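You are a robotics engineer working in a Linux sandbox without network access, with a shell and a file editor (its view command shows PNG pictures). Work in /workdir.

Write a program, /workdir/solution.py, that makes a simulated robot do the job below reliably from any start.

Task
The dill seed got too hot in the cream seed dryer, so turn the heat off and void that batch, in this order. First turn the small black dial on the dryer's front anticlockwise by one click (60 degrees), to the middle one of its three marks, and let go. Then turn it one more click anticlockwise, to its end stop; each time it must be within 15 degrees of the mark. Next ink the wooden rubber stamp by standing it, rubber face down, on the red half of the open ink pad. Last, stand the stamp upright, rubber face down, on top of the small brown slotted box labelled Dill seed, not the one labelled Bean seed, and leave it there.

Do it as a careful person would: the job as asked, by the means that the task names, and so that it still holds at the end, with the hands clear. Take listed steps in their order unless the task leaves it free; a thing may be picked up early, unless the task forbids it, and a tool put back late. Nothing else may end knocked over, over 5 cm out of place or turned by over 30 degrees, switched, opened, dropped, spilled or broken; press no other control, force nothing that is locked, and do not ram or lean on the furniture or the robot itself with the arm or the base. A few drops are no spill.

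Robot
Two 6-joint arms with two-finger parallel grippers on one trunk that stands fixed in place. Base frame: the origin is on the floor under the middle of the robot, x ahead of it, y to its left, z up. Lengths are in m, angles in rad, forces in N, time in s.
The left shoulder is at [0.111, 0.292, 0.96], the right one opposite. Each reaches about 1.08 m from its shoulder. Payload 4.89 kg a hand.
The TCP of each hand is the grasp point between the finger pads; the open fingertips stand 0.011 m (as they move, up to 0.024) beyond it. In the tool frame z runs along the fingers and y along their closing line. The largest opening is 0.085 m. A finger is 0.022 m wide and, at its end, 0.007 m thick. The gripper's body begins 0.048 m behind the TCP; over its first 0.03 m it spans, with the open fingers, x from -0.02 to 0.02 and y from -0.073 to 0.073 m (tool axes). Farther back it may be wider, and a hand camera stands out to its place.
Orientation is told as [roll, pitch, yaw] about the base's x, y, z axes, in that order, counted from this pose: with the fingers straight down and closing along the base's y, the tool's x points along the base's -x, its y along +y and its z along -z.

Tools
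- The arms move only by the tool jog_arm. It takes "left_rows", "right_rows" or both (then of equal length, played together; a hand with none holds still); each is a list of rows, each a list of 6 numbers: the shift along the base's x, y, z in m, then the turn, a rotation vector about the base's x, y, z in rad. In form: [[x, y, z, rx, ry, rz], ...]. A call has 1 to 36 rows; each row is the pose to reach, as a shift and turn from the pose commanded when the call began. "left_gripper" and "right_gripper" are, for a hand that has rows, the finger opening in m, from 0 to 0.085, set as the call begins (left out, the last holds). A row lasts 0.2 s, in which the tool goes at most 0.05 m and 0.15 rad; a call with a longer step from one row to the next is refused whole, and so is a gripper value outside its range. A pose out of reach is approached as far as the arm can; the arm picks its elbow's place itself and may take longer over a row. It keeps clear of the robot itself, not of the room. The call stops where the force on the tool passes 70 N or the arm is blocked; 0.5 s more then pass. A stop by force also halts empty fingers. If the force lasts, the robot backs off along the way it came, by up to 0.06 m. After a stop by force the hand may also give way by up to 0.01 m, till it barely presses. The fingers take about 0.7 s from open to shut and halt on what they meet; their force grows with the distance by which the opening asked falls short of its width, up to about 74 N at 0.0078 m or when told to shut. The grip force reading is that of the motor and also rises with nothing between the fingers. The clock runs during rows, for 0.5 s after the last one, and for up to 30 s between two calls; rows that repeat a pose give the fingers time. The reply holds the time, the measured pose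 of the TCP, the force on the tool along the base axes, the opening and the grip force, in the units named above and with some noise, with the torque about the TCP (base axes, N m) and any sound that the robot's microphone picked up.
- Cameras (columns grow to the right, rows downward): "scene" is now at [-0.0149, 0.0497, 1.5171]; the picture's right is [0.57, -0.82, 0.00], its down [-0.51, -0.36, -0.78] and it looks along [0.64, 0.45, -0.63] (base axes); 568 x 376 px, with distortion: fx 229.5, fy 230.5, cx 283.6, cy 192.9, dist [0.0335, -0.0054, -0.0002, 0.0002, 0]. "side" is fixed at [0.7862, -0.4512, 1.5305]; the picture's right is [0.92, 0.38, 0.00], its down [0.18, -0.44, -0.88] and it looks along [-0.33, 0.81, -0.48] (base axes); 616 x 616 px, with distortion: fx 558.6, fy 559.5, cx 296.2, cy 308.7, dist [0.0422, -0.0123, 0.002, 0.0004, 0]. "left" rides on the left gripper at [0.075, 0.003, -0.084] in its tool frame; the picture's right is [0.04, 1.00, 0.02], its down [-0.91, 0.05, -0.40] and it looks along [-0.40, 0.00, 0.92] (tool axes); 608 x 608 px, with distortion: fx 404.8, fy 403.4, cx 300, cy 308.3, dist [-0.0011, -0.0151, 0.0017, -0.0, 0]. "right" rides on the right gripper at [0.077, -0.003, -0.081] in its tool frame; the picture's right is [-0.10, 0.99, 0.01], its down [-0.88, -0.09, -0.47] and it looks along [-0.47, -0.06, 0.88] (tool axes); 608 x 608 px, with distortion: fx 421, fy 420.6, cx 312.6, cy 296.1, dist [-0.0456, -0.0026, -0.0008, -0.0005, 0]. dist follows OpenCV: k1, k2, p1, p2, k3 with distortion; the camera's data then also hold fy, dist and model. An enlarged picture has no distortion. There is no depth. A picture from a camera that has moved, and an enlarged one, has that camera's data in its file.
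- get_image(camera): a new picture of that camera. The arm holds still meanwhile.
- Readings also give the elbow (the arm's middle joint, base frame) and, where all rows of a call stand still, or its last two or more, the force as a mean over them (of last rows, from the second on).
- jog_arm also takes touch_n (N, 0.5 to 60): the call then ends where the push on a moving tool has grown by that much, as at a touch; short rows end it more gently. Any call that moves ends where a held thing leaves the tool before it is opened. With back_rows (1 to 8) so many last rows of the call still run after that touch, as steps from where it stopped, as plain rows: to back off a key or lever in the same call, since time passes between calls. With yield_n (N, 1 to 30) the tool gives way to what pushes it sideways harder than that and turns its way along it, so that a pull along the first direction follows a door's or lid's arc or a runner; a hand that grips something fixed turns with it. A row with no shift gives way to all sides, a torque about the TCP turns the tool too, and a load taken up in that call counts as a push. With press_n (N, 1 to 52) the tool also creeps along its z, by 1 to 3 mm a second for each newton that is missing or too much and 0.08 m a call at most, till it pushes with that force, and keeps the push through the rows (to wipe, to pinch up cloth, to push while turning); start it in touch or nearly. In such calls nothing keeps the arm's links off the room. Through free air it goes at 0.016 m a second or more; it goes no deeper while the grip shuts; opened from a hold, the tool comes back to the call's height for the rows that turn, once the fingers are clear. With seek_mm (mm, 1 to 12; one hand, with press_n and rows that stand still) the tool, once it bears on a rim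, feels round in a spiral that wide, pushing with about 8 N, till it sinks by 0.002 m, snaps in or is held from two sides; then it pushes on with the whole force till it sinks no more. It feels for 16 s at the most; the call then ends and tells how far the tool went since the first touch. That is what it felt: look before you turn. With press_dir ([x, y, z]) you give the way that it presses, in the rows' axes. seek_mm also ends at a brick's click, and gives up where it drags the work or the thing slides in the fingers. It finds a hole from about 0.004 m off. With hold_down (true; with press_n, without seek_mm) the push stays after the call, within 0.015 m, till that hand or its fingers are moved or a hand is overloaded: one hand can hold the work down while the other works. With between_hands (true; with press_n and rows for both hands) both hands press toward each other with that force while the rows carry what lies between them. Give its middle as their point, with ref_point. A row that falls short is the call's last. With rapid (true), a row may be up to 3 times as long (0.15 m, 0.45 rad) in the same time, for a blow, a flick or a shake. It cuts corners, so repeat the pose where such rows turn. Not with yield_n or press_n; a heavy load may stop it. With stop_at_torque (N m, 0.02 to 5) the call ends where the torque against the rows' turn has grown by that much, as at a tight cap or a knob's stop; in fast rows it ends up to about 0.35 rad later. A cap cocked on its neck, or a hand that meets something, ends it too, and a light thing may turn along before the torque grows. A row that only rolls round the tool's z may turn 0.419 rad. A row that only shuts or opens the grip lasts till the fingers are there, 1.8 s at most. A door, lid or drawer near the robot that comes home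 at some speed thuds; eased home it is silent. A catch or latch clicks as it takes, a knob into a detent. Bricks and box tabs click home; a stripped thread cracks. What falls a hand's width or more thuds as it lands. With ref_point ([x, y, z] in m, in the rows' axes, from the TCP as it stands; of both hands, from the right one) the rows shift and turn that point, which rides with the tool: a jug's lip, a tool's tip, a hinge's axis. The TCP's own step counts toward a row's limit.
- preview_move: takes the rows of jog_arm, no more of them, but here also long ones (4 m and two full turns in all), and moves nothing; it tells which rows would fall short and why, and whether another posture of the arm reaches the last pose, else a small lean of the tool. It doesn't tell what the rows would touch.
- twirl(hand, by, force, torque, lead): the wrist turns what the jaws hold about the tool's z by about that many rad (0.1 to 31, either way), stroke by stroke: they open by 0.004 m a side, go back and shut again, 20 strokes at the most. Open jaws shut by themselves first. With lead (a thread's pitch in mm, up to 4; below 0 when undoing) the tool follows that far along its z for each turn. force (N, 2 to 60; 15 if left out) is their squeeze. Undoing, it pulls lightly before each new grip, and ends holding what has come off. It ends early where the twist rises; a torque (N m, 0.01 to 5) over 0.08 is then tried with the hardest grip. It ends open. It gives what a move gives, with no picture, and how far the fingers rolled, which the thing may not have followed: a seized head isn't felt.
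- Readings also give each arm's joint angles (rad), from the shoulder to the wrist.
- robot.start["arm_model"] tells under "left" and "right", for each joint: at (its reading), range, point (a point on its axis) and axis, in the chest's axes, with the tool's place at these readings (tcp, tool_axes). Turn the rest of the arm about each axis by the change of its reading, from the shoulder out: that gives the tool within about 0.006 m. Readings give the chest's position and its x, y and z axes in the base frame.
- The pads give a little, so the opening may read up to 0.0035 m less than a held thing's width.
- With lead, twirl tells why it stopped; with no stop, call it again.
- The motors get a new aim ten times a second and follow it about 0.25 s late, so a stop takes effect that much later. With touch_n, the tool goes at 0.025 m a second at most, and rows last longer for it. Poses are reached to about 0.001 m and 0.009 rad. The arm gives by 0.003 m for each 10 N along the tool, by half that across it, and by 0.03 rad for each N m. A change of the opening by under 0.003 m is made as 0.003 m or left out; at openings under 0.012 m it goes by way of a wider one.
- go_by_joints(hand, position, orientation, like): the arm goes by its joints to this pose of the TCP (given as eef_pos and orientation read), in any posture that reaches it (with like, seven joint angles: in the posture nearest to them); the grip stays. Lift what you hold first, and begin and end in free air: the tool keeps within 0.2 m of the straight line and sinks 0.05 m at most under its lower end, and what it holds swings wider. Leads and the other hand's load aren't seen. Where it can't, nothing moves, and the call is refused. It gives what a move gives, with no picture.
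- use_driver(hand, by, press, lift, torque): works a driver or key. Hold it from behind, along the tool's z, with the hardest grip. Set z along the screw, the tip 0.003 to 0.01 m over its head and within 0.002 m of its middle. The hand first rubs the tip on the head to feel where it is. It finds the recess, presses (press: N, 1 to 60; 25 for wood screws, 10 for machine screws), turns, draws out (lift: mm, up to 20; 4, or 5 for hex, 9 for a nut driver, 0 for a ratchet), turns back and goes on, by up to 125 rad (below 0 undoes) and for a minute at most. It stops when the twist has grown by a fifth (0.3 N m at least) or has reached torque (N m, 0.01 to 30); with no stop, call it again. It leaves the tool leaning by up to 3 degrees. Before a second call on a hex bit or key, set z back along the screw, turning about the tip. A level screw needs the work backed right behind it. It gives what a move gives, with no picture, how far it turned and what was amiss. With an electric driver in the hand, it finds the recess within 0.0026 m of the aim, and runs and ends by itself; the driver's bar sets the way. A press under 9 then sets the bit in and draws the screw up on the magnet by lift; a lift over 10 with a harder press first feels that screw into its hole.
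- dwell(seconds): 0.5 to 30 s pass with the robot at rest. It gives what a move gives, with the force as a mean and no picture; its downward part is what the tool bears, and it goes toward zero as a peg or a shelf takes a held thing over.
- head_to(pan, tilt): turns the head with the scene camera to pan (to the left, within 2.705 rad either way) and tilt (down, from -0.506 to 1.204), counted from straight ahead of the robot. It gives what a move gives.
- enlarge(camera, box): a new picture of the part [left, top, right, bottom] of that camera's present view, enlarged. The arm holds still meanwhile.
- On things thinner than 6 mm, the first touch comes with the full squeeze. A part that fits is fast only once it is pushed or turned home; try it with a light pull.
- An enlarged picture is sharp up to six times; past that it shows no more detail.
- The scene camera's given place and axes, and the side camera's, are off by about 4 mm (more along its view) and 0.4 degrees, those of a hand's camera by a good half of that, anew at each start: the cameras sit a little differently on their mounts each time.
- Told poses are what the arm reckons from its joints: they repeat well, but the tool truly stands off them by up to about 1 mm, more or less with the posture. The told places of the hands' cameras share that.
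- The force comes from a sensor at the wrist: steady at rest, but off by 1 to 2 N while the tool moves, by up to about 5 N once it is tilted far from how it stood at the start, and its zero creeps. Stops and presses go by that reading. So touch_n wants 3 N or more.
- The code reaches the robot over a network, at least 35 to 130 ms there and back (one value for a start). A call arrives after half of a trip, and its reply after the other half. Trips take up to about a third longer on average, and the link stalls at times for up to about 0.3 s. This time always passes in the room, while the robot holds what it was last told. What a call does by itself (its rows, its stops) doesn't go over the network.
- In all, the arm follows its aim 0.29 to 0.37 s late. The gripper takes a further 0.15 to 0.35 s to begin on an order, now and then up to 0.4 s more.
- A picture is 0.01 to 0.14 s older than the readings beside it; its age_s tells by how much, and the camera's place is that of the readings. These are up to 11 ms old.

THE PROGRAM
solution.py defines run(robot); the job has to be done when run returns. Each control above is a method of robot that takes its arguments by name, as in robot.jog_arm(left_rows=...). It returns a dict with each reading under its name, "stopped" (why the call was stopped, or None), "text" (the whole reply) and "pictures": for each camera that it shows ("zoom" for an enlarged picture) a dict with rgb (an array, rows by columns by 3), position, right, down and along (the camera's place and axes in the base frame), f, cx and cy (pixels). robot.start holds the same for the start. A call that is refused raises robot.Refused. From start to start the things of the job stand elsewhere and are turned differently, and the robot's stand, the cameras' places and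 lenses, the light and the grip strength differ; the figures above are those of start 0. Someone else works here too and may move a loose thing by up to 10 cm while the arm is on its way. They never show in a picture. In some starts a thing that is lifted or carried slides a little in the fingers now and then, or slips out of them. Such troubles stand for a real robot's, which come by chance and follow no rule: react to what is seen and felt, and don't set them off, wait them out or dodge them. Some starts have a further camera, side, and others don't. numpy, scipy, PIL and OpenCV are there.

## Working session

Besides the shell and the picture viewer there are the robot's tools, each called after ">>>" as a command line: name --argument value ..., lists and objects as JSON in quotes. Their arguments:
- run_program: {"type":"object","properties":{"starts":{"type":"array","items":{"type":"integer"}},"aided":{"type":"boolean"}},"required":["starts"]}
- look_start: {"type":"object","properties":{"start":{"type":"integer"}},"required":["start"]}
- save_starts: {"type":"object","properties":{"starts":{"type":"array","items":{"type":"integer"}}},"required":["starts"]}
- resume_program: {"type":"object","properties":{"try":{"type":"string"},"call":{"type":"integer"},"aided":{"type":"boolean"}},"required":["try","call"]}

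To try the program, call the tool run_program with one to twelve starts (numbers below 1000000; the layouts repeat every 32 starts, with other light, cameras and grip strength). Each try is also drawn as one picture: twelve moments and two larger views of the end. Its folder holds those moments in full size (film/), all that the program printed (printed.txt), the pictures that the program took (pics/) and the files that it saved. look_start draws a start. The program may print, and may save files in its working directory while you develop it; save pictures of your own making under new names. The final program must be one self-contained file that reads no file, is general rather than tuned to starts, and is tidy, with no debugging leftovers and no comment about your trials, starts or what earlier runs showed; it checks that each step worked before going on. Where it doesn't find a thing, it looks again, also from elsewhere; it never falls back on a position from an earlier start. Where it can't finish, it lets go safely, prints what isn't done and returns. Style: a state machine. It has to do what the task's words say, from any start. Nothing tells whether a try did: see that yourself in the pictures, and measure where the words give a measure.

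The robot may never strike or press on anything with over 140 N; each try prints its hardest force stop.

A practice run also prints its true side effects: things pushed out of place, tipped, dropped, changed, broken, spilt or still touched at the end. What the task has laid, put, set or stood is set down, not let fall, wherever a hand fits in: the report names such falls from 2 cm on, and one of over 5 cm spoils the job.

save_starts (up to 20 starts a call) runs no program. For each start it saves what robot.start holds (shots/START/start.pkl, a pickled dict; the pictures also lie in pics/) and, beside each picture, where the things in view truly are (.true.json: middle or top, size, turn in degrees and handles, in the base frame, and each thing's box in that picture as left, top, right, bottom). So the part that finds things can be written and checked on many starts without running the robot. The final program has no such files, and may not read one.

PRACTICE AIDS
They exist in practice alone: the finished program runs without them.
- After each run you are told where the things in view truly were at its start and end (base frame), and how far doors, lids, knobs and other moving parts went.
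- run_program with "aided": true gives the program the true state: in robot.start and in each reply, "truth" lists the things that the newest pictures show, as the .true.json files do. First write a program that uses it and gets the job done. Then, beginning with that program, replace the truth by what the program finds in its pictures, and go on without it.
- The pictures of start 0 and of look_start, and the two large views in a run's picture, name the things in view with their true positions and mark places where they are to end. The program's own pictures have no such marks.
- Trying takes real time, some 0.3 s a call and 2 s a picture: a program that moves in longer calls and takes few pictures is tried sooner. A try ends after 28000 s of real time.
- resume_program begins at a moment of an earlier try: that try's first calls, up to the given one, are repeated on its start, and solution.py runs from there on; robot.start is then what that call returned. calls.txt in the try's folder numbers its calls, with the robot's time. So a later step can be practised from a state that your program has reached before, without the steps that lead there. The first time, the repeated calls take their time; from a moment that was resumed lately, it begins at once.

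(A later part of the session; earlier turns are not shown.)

>>> run_program --starts '[67,70,163]' --aided true

```text
start 67: the program ran to its end; ended at 694 s after 298 calls; force stops 0; side effects: none; picture: runs/031_start67/film.png
truly, at the start (base frame, m): seed dryer heat dial middle [0.736, 0.337, 1.106], turned to 60.0 degrees (shut -60.0, open 60.0); rubber stamp middle [0.726, -0.213, 0.893], turned 90.0 degrees; ink pad top [0.707, -0.415, 0.868], turned -16.0 degrees; seed drying box middle [0.722, -0.108, 0.869], turned -15.0 degrees; seed dryer start key middle [0.763, 0.133, 1.106], slid to -0.0 (shut 0.0, open 0.003)
truly, at the end (base frame, m): seed dryer heat dial middle [0.736, 0.337, 1.106], turned to 60.0 degrees (shut -60.0, open 60.0); rubber stamp middle [0.737, -0.241, 0.893], turned 81.0 degrees; ink pad top [0.707, -0.415, 0.868], turned -16.0 degrees; seed drying box middle [0.722, -0.108, 0.869], turned -15.0 degrees; disc polisher start key middle [0.878, -0.126, 0.896], slid to -0.0 (shut 0.0, open 0.003); ink pad middle [0.717, -0.381, 0.862], turned -16.0 degrees; tape eraser erase key middle [0.914, -0.364, 0.916], slid to -0.0 (shut 0.0, open 0.003); tape eraser middle [0.986, -0.306, 0.884], turned -84.0 degrees; seed drying box middle [0.694, 0.006, 0.869], turned -84.0 degrees; badge blank middle [0.811, -0.483, 0.856], turned -177.0 degrees; disc polisher middle [0.961, -0.067, 0.879], turned -84.0 degrees; disc polisher lid middle [0.974, -0.066, 0.913], turned to -0.0 degrees (shut 0.0, open 95.0); seed dryer start key middle [0.763, 0.133, 1.106], slid to -0.0 (shut 0.0, open 0.003); disc polisher cord middle [1.123, -0.116, 0.879]; book middle [0.775, -0.664, 0.943], turned -114.0 degrees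; badge press arm middle [1.054, -0.53, 0.964], turned to -0.0 degrees (shut 0.0, open 32.0)
truly, parts that move: seed dryer heat dial turns from -60 (shut) to 60 (open) degrees: 60 at the start, 60 to 60 on the way, 60 at the end; seed dryer start key slides from 0 (shut) to 3 (open) mm: -0 at the start, -0 to -0 on the way, -0 at the end; seed dryer door turns from 0 (shut) to 100 (open) degrees: 0 at the start, 0 to 0 on the way, 0 at the end; disc polisher start key slides from 0 (shut) to 3 (open) mm: -0 at the start, -0 to -0 on the way, -0 at the end; disc polisher lid turns from 0 (shut) to 95 (open) degrees: -0 at the start, -0 to -0 on the way, -0 at the end; tape eraser erase key slides from 0 (shut) to 3 (open) mm: -0 at the start, -0 to -0 on the way, -0 at the end; badge press arm turns from 0 (shut) to 32 (open) degrees: -0 at the start, -0 to -0 on the way, -0 at the end
 0.005 1 1 1 1 1 0 0 1 1 1 1 1 1 1 1 1 1 0
 0.018 0 20 0 0 24 1 1 1 1 17 26 1 43 1 1 0 1 41 cpu 3

start 70: the program ran to its end; ended at 709 s after 288 calls; force stops 0; side effects: stamp tipped; picture: runs/031_start70/film.png
truly, at the start (base frame, m): seed dryer heat dial middle [0.768, -0.246, 1.113], turned to 60.0 degrees (shut -60.0, open 60.0); rubber stamp middle [0.292, -0.598, 0.9], turned -31.0 degrees; ink pad top [0.194, -0.758, 0.875], turned -61.0 degrees; seed drying box middle [0.406, -0.542, 0.876], turned 60.0 degrees
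truly, at the end (base frame, m): seed dryer heat dial middle [0.768, -0.246, 1.113], turned to 60.0 degrees (shut -60.0, open 60.0); rubber stamp middle [0.31, -0.544, 0.876], turned -13.0 degrees; ink pad top [0.194, -0.758, 0.875], turned -61.0 degrees; seed drying box middle [0.406, -0.542, 0.876], turned 60.0 degrees; ink pad middle [0.225, -0.741, 0.869], turned -61.0 degrees; disc polisher start key middle [0.499, -0.649, 0.903], slid to -0.0 (shut 0.0, open 0.003); tape eraser erase key middle [0.338, -0.827, 0.923], slid to -0.0 (shut 0.0, open 0.003); seed drying box middle [0.485, -0.423, 0.876], turned -135.0 degrees; tape eraser middle [0.429, -0.846, 0.891], turned -135.0 degrees; badge blank middle [0.155, -0.864, 0.863], turned -2.0 degrees; disc polisher middle [0.598, -0.676, 0.886], turned -135.0 degrees; disc polisher lid middle [0.607, -0.685, 0.92], turned to -0.0 degrees (shut 0.0, open 95.0); badge blank middle [0.058, -0.85, 0.863], turned 145.0 degrees; seed dryer start key middle [0.628, -0.396, 1.113], slid to -0.0 (shut 0.0, open 0.003); disc polisher cord middle [0.662, -0.832, 0.886]; badge press arm middle [0.33, -1.054, 0.97], turned to -0.0 degrees (shut 0.0, open 32.0)
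truly, parts that move: seed dryer heat dial turns from -60 (shut) to 60 (open) degrees: 60 at the start, 60 to 60 on the way, 60 at the end; seed dryer start key slides from 0 (shut) to 3 (open) mm: -0 at the start, -0 to -0 on the way, -0 at the end; seed dryer door turns from 0 (shut) to 100 (open) degrees: 0 at the start, 0 to 0 on the way, 0 at the end; disc polisher start key slides from 0 (shut) to 3 (open) mm: -0 at the start, -0 to -0 on the way, -0 at the end; disc polisher lid turns from 0 (shut) to 95 (open) degrees: -0 at the start, -0 to -0 on the way, -0 at the end; tape eraser erase key slides from 0 (shut) to 3 (open) mm: -0 at the start, -0 to -0 on the way, -0 at the end; badge press arm turns from 0 (shut) to 32 (open) degrees: -0 at the start, -0 to -0 on the way, -0 at the end
fell 35
 0.005 1 0 0 1 1 0 1 1 X41 1 1 0 0 1 1 X42 1 1
 0.018 22 1 0 1 1 1 1 0 1 1 1 1 1 1 0 1 1 cpu 3

start 163: the program ran to its end; ended at 707 s after 297 calls; force stops 0; side effects: none; picture: runs/031_start163/film.png
truly, at the start (base frame, m): seed dryer heat dial middle [0.736, 0.337, 1.106], turned to 60.0 degrees (shut -60.0, open 60.0); rubber stamp middle [0.726, -0.213, 0.893], turned 90.0 degrees; ink pad top [0.707, -0.415, 0.868], turned -16.0 degrees; seed drying box middle [0.722, -0.108, 0.869], turned -15.0 degrees; seed dryer start key middle [0.763, 0.133, 1.106], slid to -0.0 (shut 0.0, open 0.003)
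truly, at the end (base frame, m): seed dryer heat dial middle [0.736, 0.337, 1.106], turned to 60.0 degrees (shut -60.0, open 60.0); rubber stamp middle [0.717, -0.191, 0.893], turned 84.0 degrees; ink pad top [0.707, -0.415, 0.868], turned -16.0 degrees; seed drying box middle [0.797, -0.142, 0.869], turned -16.0 degrees; disc polisher start key middle [0.878, -0.126, 0.896], slid to -0.0 (shut 0.0, open 0.003); seed drying box middle [0.694, 0.006, 0.869], turned -84.0 degrees; ink pad middle [0.717, -0.381, 0.862], turned -16.0 degrees; tape eraser erase key middle [0.914, -0.364, 0.916], slid to -0.0 (shut 0.0, open 0.003); disc polisher middle [0.961, -0.067, 0.879], turned -84.0 degrees; disc polisher lid middle [0.974, -0.066, 0.913], turned to -0.0 degrees (shut 0.0, open 95.0); tape eraser middle [0.986, -0.306, 0.884], turned -84.0 degrees; badge blank middle [0.811, -0.483, 0.856], turned -177.0 degrees; seed dryer start key middle [0.763, 0.133, 1.106], slid to -0.0 (shut 0.0, open 0.003); badge blank middle [0.778, -0.547, 0.856], turned -121.0 degrees; disc polisher cord middle [1.123, -0.116, 0.879]; seed dryer door middle [0.762, 0.231, 0.966], turned to 0.0 degrees (shut 0.0, open 100.0)
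truly, parts that move: seed dryer heat dial turns from -60 (shut) to 60 (open) degrees: 60 at the start, 60 to 60 on the way, 60 at the end; seed dryer start key slides from 0 (shut) to 3 (open) mm: -0 at the start, -0 to -0 on the way, -0 at the end; seed dryer door turns from 0 (shut) to 100 (open) degrees: 0 at the start, 0 to 0 on the way, 0 at the end; disc polisher start key slides from 0 (shut) to 3 (open) mm: -0 at the start, -0 to -0 on the way, -0 at the end; disc polisher lid turns from 0 (shut) to 95 (open) degrees: -0 at the start, -0 to -0 on the way, -0 at the end; tape eraser erase key slides from 0 (shut) to 3 (open) mm: -0 at the start, -0 to -0 on the way, -0 at the end; badge press arm turns from 0 (shut) to 32 (open) degrees: -0 at the start, -0 to -0 on the way, -0 at the end
 0.005 1 X40 1 0 0 1 1 1 1 0 0 0 1 1 0 1 1 1
 0.018 41 1 0 0 1 1 25 1 40 1 2 1 1 0 2 1 1 1 cpu 3
```

```bash
cd /workdir && ls && wc -l parts/* && cat build.sh && ls runs | tail -20 && cat parts/* | md5sum
```

```text
build.sh
dev
lst.py
lst2.py
mont.py
parts
pics
runs
shots
solution.py
start0
  128 parts/1_geometry.py
  362 parts/2_vision.py
  222 parts/3_stamp.py
  268 parts/4_arm.py
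  139 parts/5_plan.py
  477 parts/6_job.py
 1596 total
#!/bin/bash
# usage: build.sh [extra dev files]
cd /workdir
cat parts/[1-9]_*.py "$@" > solution.py
python3 -c "import ast;ast.parse(open('solution.py').read())" && wc -l solution.py
025_start79
026_start67
027_start74
028_start70
029_start172
029_start173
029_start174
029_start175
029_start176
029_start177
029_start178
029_start179
029_start180
029_start181
029_start182
029_start183
030_start180
031_start163
031_start67
031_start70
da8a257e1bba4be35fc8793724e1945f  -
```

```bash
cd /workdir && cat parts/6_job.py
```

```text
# ------------------------------------------------------------------ the job

class Step(enum.Enum):
    """What the task asks for, in its order."""
    FIRST_CLICK = "turn the dial to its middle mark"
    SECOND_CLICK = "turn the dial to its end stop"
    INK = "ink the stamp on the pad"
    VOID = "stand the stamp on the Dill seed box"


class State(enum.Enum):
    """Each state is the method of Job with its name, which gives the next state."""
    FIND_DRYER = enum.auto()
    MEASURE_DIAL = enum.auto()
    CHECK_DIAL = enum.auto()
    TURN_DIAL = enum.auto()
    SURVEY_BENCH = enum.auto()
    SPOT_BYSTANDERS = enum.auto()
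    READ_LABELS = enum.auto()
    CHECK_STAMP = enum.auto()
    PICK_STAMP = enum.auto()
    SHIFT_STAMP = enum.auto()
    CARRY_STAMP = enum.auto()
    CHECK_LOAD = enum.auto()
    FIND_TARGET = enum.auto()
    STAND_STAMP = enum.auto()
    RECOVER = enum.auto()
    WITHDRAW = enum.auto()
    END = enum.auto()


class Job:
    MARKS = {Step.FIRST_CLICK: 0.0, Step.SECOND_CLICK: -60 * DEG}
    MOST_SETBACKS, MOST_STATES = 14, 160

    def __init__(self, robot):
        self.robot = robot
        self.arms = [Arm(robot, "left"), Arm(robot, "right")]  # the first is at work
        self.todo = list(Step)
        self.dryer = self.dial_angle = self.slant = None
        self.tops = {}  # where the stamp is to stand, by step
        self.lid, self.other_boxes, self.bystanders = None, [], []
        self.stamp = self.taken_at = None
        self.held = None  # the stamp's pose in the tool's frame, while it is in the hand

    def run(self):
        state, setbacks = State.FIND_DRYER, 0
        for count in itertools.count():
            try:
                following = getattr(self, state.name.lower())()
            except (Setback, self.robot.Refused) as setback:
                print(f"Setback in {state.name}: {setback}")
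                setbacks += 1
                following = State.END if state is State.WITHDRAW else State.RECOVER
            if following is State.END:
                break
            worn_out = setbacks > self.MOST_SETBACKS or count > self.MOST_STATES
            state = State.WITHDRAW if worn_out else following
        undone = "; ".join(step.value for step in self.todo)
        print(f"Not done: {undone}." if undone else "The job is done.")

    # -------------------------------------------------------------- states: the dial

    def find_dryer(self):
        for view in self.room_views():
            dryer, score = find_panel(view)
            if score > 0.6:
                self.dryer = dryer
                return State.MEASURE_DIAL
        print("The dryer is nowhere to be seen.")
        return State.WITHDRAW

    def measure_dial(self):
        self.go_to_dial()
        views = [self.arm.look()]
        dryer, score = fit_panel(views[0], self.dryer)
        if score < 0.5:
            dryer, score = find_panel(views[0])
        if score < 0.5:
            raise Setback("the hand's camera doesn't see the dryer's panel")
        self.dryer = dryer
        for pose in self.dial_looks()[1:]:
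            self.arm.move(pose)
            views.append(self.arm.look())
        self.dryer, _ = fit_dial(views, self.dryer, None, 0.002)
        angle = self.pointer_in(views[-1])
        self.dryer, score = fit_dial(views, self.dryer, angle, 0.0007)
        if score < 0.55:
            raise Setback("the pictures don't agree on where the dial is")
        return State.CHECK_DIAL

    def check_dial(self):
        self.dial_angle = self.pointer_in(self.arm.look())
        if abs(self.dial_angle - self.MARKS[self.todo[0]]) < 10 * DEG:
            self.tick_off()
        if self.todo[0] in self.MARKS:
            return State.TURN_DIAL
        self.park(self.arm)
        return State.SURVEY_BENCH

    def turn_dial(self):
        start, mark = self.dial_angle, self.MARKS[self.todo[0]]
        self.arm.move(self.at_dial(start, 0.03), opening=0.025)
        if self.arm.feel_toward(self.at_dial(start), 0.004):
            raise Setback("the fingers met something on the way round the dial")
        self.arm.set_opening(0.003)
        if not 0.004 < self.arm.opening < 0.011:
            raise Setback("the fingers didn't close on the dial's bar")
        angles = np.linspace(start, mark, int(abs(mark - start) / (4 * DEG)) + 2)
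        stopped = self.arm.follow([self.at_dial(angle) for angle in angles], touch_n=25)
        self.arm.set_opening(0.03)
        self.arm.move(self.arm.tool.backed(0.04), stride=0.015, opening=WIDE_OPEN)
        if stopped:
            raise Setback("the dial pushed back")
        return State.CHECK_DIAL

    # -------------------------------------------------------------- states: the stamp

    def survey_bench(self):
        self.tops, self.lid, self.other_boxes, self.bystanders = {}, None, [], []
        beside_dryer = self.bench.place([0, -0.58, 0])
        self.work_with(min(self.arms, key=lambda arm: length(arm.rest.at - beside_dryer)))
        stamp, score, pads, boxes, half = None, -1.0, [], [], np.array([0.17, 0.42])
        for middle, views in self.bench_views():
            if score < STAMP_SURE:
                stamp, score = best_of([(stamp, score), find_stamp(views, middle, half)])
            if score > STAMP_SEEN:
                for view in views:
                    hide_stamp(view, stamp)
            pads = pads or find_tops(PAD, views, middle.shifted(PAD_HEIGHT * Z), half)
            boxes = apart(boxes + find_tops(BOX, views, middle.shifted(BOX_HEIGHT * Z), half), 0.065)
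            if score > STAMP_SURE and pads and len(boxes) > 1:
                break
        if not (score > STAMP_SEEN and pads and boxes):
            raise Setback("the stamp, the ink pad and the boxes are not all to be seen")
        self.stamp = settled(stamp, self.bench)
        self.tops[Step.INK], self.other_boxes = pads[0][0], [box for box, _ in boxes[:2]]
        return State.SPOT_BYSTANDERS

    def spot_bystanders(self):
        """Sweep high along the work to see what else stands there, before the hand goes low."""
        pad = self.tops[Step.INK]
        ys = self.bench.local([thing.at for thing in (pad, self.stamp, *self.other_boxes)])[:, 1]
        views = self.sweep(-0.04, np.arange(ys.min() - 0.13, ys.max() + 0.1, 0.08), 0)
        if len(views) < 4:
            raise Setback("the hands can't get a good look along the bench")
        self.lid = find_lid(views, pad)
        for view in views:
            hide_stamp(view, self.stamp)
            hide_block(view, pad, TRAY_HALF, PAD_HEIGHT)
            hide_block(view, self.lid, TRAY_HALF, LID_HEIGHT)
            for box in self.other_boxes:
                hide_block(view, box, BOX_HALF, BOX_HEIGHT)
        self.bystanders = find_bystanders(views, self.room, (ys.min() - 0.22, ys.max() + 0.18))
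        return State.READ_LABELS

    def read_labels(self):
        """Of two boxes, one label is enough, as the stamp may cover the other."""
        names = [self.label_of(box) for box in self.other_boxes]
        for index, name in enumerate(names):
            others = names[:index] + names[index + 1:]
            if (name == "Dill" and "Dill" not in others) or (name is None and others == ["Bean"]):
                self.tops[Step.VOID] = self.other_boxes.pop(index)
                return State.CHECK_STAMP
        raise Setback(f"the boxes' labels read {names}")

    def check_stamp(self):
        middle = Pose(np.append(self.stamp.at[:2], self.bench.at[2]), self.bench.axes)
        views = list(itertools.islice(self.views_of(middle.at + 0.05 * Z, 0.15), 3))
        if len(views) < 2:
            raise Setback("the hand can't get a good look at the stamp")
        stamp, score = best_of([stamp_at_ball(views, self.stamp.at),
                                find_stamp(views, middle, np.array([0.14, 0.14]))])
        if score < STAMP_SEEN:
            raise Setback("the stamp is not where it was last seen")
        moved, self.stamp = length(stamp.at - self.stamp.at), settled(stamp, self.bench)
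        if moved > 0.06:
            return State.CHECK_STAMP
        if self.way_to_go < 0.06:
            if not self.spot_target(views):
                raise Setback("the top under the stamp is not where it was")
            if stands_on(self.stamp, self.target, PAD_HALF if self.inking else BOX_HALF):
                self.tick_off()
        return State.PICK_STAMP if self.todo else State.WITHDRAW

    def pick_stamp(self):
        plan = plan_pick(self.arms, self.stamp, self.target, self.room)
        if plan is None:
            return State.SHIFT_STAMP
        return State.CARRY_STAMP if self.take(*plan, AROUND_BALL, 2 * BALL_RADIUS) else State.CHECK_STAMP

    def shift_stamp(self):
        """A stamp that has fallen awkwardly is first laid in the open."""
        arm, grip, end = plan_shift(self.arms, self.stamp, self.target, self.room)
        if self.take(arm, grip, AROUND_SIDE, SIDE_WIDTH):
            self.carry(shift_path(arm.tool, end))
            arm.feel_toward(end.shifted(-0.01 * Z), 0.0015)
            self.note_load()
            self.let_go()
        return State.CHECK_STAMP

    def carry_stamp(self):
        """Go one leg of the way, so that a slide in the fingers is seen in good time."""
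        path, _ = plan_carry(self.arm, self.held, self.target, self.room)
        self.carry([pose for pose in path if length((pose.at - path[0].at)[:2]) < 0.13])
        return State.CHECK_LOAD

    def check_load(self):
        """A slide counts only if it shows against several backgrounds."""
        views = []
        for view in self.views_with_load([0], [0, -0.4, 0.4]):
            view.camera = self.arm.tool.inverse() @ view.camera
            views.append(view)
            slid = slide_in(views, self.held)
            if not slid:
                break
        if slid:
            print("The stamp has slid in the fingers.")
            self.held, self.stamp = slid, self.arm.tool @ slid
        return State.FIND_TARGET if self.way_to_go < 0.03 else State.CARRY_STAMP

    def find_target(self):
        """See that the top is under the stamp, or look round for it from higher and higher."""
        if length(lean_and_twist(self.arm.tool.axes)[:2]) > 35 * DEG:
            return State.STAND_STAMP  # the camera can't see below, so the touch has to tell
        for view in self.views_with_load([0, 0.08, 0.16], [0, -1.1, 1.1]):
            if self.spot_target([view]):
                return State.STAND_STAMP if self.way_to_go < 0.03 else State.CARRY_STAMP
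        raise Setback("the top for the stamp is not to be seen")

    def stand_stamp(self):
        path, end = plan_carry(self.arm, self.held, self.target, self.room)
        self.carry(path)
        touched = self.arm.feel_toward(end.shifted(-0.02 * Z), 0.0015)
        self.note_load()
        self.spot_target([self.arm.look()])
        if self.way_to_go > 0.015:
            return State.CARRY_STAMP
        if not touched or self.arm.tool.at[2] > end.at[2] + 0.014:
            raise Setback("the stamp didn't come to rest on the top")
        self.let_go()
        return State.CHECK_STAMP

    # -------------------------------------------------------------- states: backing out

    def recover(self):
        slipped_out = self.held is not None and not self.has_load()
        self.withdraw()
        if not self.todo:
            return State.END
        if self.todo[0] in self.MARKS:
            return State.FIND_DRYER
        return State.CHECK_STAMP if slipped_out else State.SURVEY_BENCH

    def withdraw(self):
        """Set a held stamp down where it was taken from, let go and move clear."""
        if self.has_load():
            self.arm.carry(carry_path(self.arm.tool, self.taken_at, self.held, self.room))
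        if self.has_load():
            self.arm.feel_toward(self.taken_at.shifted(-0.04 * Z), 0.002)
        if self.arm.opening < WIDE_OPEN - 0.01:
            self.let_go()
        self.park(self.arm)
        return State.END

    # -------------------------------------------------------------- what is known

    @property
    def arm(self):
        return self.arms[0]

    @property
    def bench(self):
        return self.dryer and self.dryer.shifted(-DIAL_OVER_BENCH * Z)

    @property
    def room(self):
        boxes = [self.tops.get(Step.VOID), *self.other_boxes]
        return Room(self.bench, self.tops.get(Step.INK), self.lid, boxes, self.bystanders)

    @property
    def inking(self):
        return self.todo[0] is Step.INK

    @property
    def target(self):
        return self.tops[self.todo[0]]

    @property
    def way_to_go(self):
        return length((self.stamp.at - self.target.at)[:2])

    def tick_off(self):
        print(f"Done: {self.todo.pop(0).value}.")

    # -------------------------------------------------------------- moving

    def park(self, arm):
        if length(arm.tool.at - arm.rest.at) < 0.01:
            return
        if self.dryer is not None:
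            rise = self.dryer.at[2] + 0.04 - arm.tool.at[2]
            if rise > 0:
                above = arm.tool.shifted(self.dryer.axes @ [-0.05, 0, rise])
                arm.follow(glide(arm.tool, [above], 0.04, 0.13))
        arm.move(arm.rest, opening=WIDE_OPEN)

    def work_with(self, arm):
        self.arms.sort(key=lambda other: other is not arm)
        self.park(self.arms[1])

    def go_to(self, goals):
        """Bring an arm that reaches all these poses to the first; gives whether there is one."""
        for arm in self.arms:
            way = arm.way_to(goals, self.room)
            if way:
                self.work_with(arm)
                arm.move(*way, opening=WIDE_OPEN)
                return True
        return False

    def take(self, arm, grip, opening, width):
        """Close the fingers on the stamp; gives whether it was still there."""
        self.work_with(arm)
        arm.move(*approach_path(grip), opening=opening)
        if not self.stamp_in_place():
            return False
        if arm.feel_toward(grip, 0.004):
            if length(arm.tool.at - grip.at) > 0.005:
                raise Setback("the fingers met something on the way round the stamp")
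            arm.move(arm.tool.shifted(0.002 * Z))
        if not self.stamp_in_place():
            self.let_go()
            return False
        if not arm.pinch(width):
            raise Setback("the fingers didn't close on the stamp")
        self.held, self.taken_at = arm.tool.inverse() @ self.stamp, arm.tool
        return True

    def let_go(self):
        self.held = None
        self.arm.set_opening(AROUND_BALL)
        self.arm.follow(glide(self.arm.tool, [self.arm.tool.backed(APPROACH)], 0.012, 0.13))

    def has_load(self):
        return self.held is not None and self.arm.grips

    def note_load(self):
        if not self.has_load():
            raise Setback("the stamp has slipped out of the fingers")
        self.stamp = self.arm.tool @ self.held

    def carry(self, goals):
        stopped = self.arm.carry(goals)
        self.note_load()
        if stopped:
            raise Setback(f"the stamp didn't get there ({stopped})")

    def at_dial(self, angle, back=0.0, slant=None):
        """The tool's pose with a corner of each pad on the dial's bar, or backed off from there."""
        axes = self.dryer.axes @ turn(angle * X) @ tool_axes([0, (slant or self.slant) - np.pi / 2, 0])
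        return Pose(self.dryer.place([-0.0105, 0, 0]) - axes @ [-0.011, 0, 0.024 + back], axes)

    def go_to_dial(self):
        for slant in (45, 35, 25):
            self.slant = slant * DEG
            if self.go_to(self.dial_looks() + [self.at_dial(a * DEG) for a in range(60, -61, -20)]):
                return
        raise Setback("neither arm reaches the dial")

    # -------------------------------------------------------------- looking

    def room_views(self):
        """Pictures from the head; from the hands, as an elbow may be in its way; then all round."""
        def head_view():
            return View(self.robot.get_image(camera="scene")["pictures"]["scene"])

        yield head_view()
        ahead = self.robot.start["head pan, tilt"][0]
        for aside, arm in itertools.product((0.3, -0.5, 1.0), self.arms):
            here = arm.tool
            pose = Pose(here.at + 0.05 * Z, tool_axes([0, -50 * DEG, ahead + aside]))
            if arm.can_pass([pose], self.room):
                arm.move(pose)
                view = arm.look()
                arm.move(here)
                yield view
        for aside in (0.8, -0.8, 0):
            self.robot.head_to(pan=ahead + aside, tilt=0.55)
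            yield head_view()

    def dial_looks(self):
        close_by = [self.at_dial(angle * DEG, 0.045) for angle in (-20, 25, 60)]
        return [self.at_dial(0, 0.1, 50 * DEG), *close_by]

    def looking_at(self, place, distance, orientation):
        return Pose(place, self.bench.axes @ tool_axes(np.multiply(orientation, DEG))).backed(distance)

    def sweep(self, x, ys, yaw):
        """Pictures from high over these points of the bench."""
        poses = [self.looking_at(self.bench.place([x - 0.03, y, 0]), 0.29, (0, -14, yaw)) for y in ys]
        return [self.arm.look() for pose in poses if self.go_to([pose])]

    def bench_views(self):
        """Each (middle, pictures) of a stretch of the bench: beside the dryer, then farther out."""
        for x, y, yaw in ((-0.04, -0.52, 0), (-0.04, -0.25, 30), (-0.04, -0.75, -30), (0.08, -0.58, 0)):
            views = self.sweep(x, [y + 0.17, y, y - 0.17], yaw)
            if len(views) > 1:
                yield self.bench @ Pose.level([x, y, 0], 0), views

    def views_of(self, place, distance):
        """Pictures of a place from one side after another. A cramped arm first moves clear."""
        if not self.arm.can_pass([self.arm.tool], self.room, spare=True):
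            self.park(self.arm)
        for orientation in ((0, 0, 0), (-14, -12, -25), (14, -12, 25), (0, -25, 0), (-12, -30, 0),
                            (12, -30, 0), (0, -40, 0), (0, 20, 0)):
            way = self.arm.way_to([self.looking_at(place, distance, orientation)], self.room, spare=True)
            if way:
                self.arm.move(*way, opening=WIDE_OPEN)
                yield self.arm.look()

    def views_with_load(self, rises, twists):
        """Pictures from the hand that holds the stamp, raised and twisted by so much."""
        start = self.arm.tool
        for rise, twist in itertools.product(rises, twists):
            pose = Pose(start.at + rise * Z, turn(twist * Z) @ start.axes)
            if not rise and not twist:
                yield self.arm.look()
            elif self.arm.can_pass([pose], self.room, self.arm.opening):
                self.carry([pose])
                yield self.arm.look()

    def pointer_in(self, view):
        angle, score = read_dial(view, self.dryer)
        if score < 0.6 or abs(angle) > 80 * DEG:
            raise Setback("the dial's pointer can't be read")
        return angle

    def label_in(self, view, box):
        closer = self.arm.look_closer(view, box.place(LABEL_CORNERS))
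        if closer is None:
            return None
        hide_stamp(closer, self.stamp)
        return read_label(closer, box)

    def label_of(self, box):
        for view in self.views_of(box.at, 0.2):
            hide_stamp(view, self.stamp)
            top, score = fit_top(BOX, view, box)
            name = score > TOP_SEEN and self.label_in(view, top)
            if name:
                return name
        return None

    def spot_target(self, views):
        """Find the stamp's top again; gives whether it is seen. A box elsewhere has to read Dill."""
        for view in views:
            hide_stamp(view, self.stamp)
        pattern = PAD if self.inking else BOX
        unmoved, score = best_of(fit_top(pattern, view, self.target) for view in views)
        fits = [(unmoved, score + 0.1), *find_tops(pattern, views, self.target, np.array([0.13, 0.13]))]
        for top, score in apart(fits, 0.065):
            if score < TOP_SEEN or any(length(top.at - box.at) < 0.03 for box in self.other_boxes):
                continue
            in_place = length(top.at - self.target.at) < 0.04
            if self.inking or in_place or self.label_in(views[-1], top) == "Dill":
                self.tops[self.todo[0]] = top
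                return True
        return False

    def stamp_in_place(self):
        stamp, score = fit_stamp([StampView(self.arm.look(), self.stamp.at)], self.stamp, 0.003, 0.04)
        return score > STAMP_SEEN and length(stamp.at - self.stamp.at) < 0.008


def run(robot):
    Job(robot).run()
```

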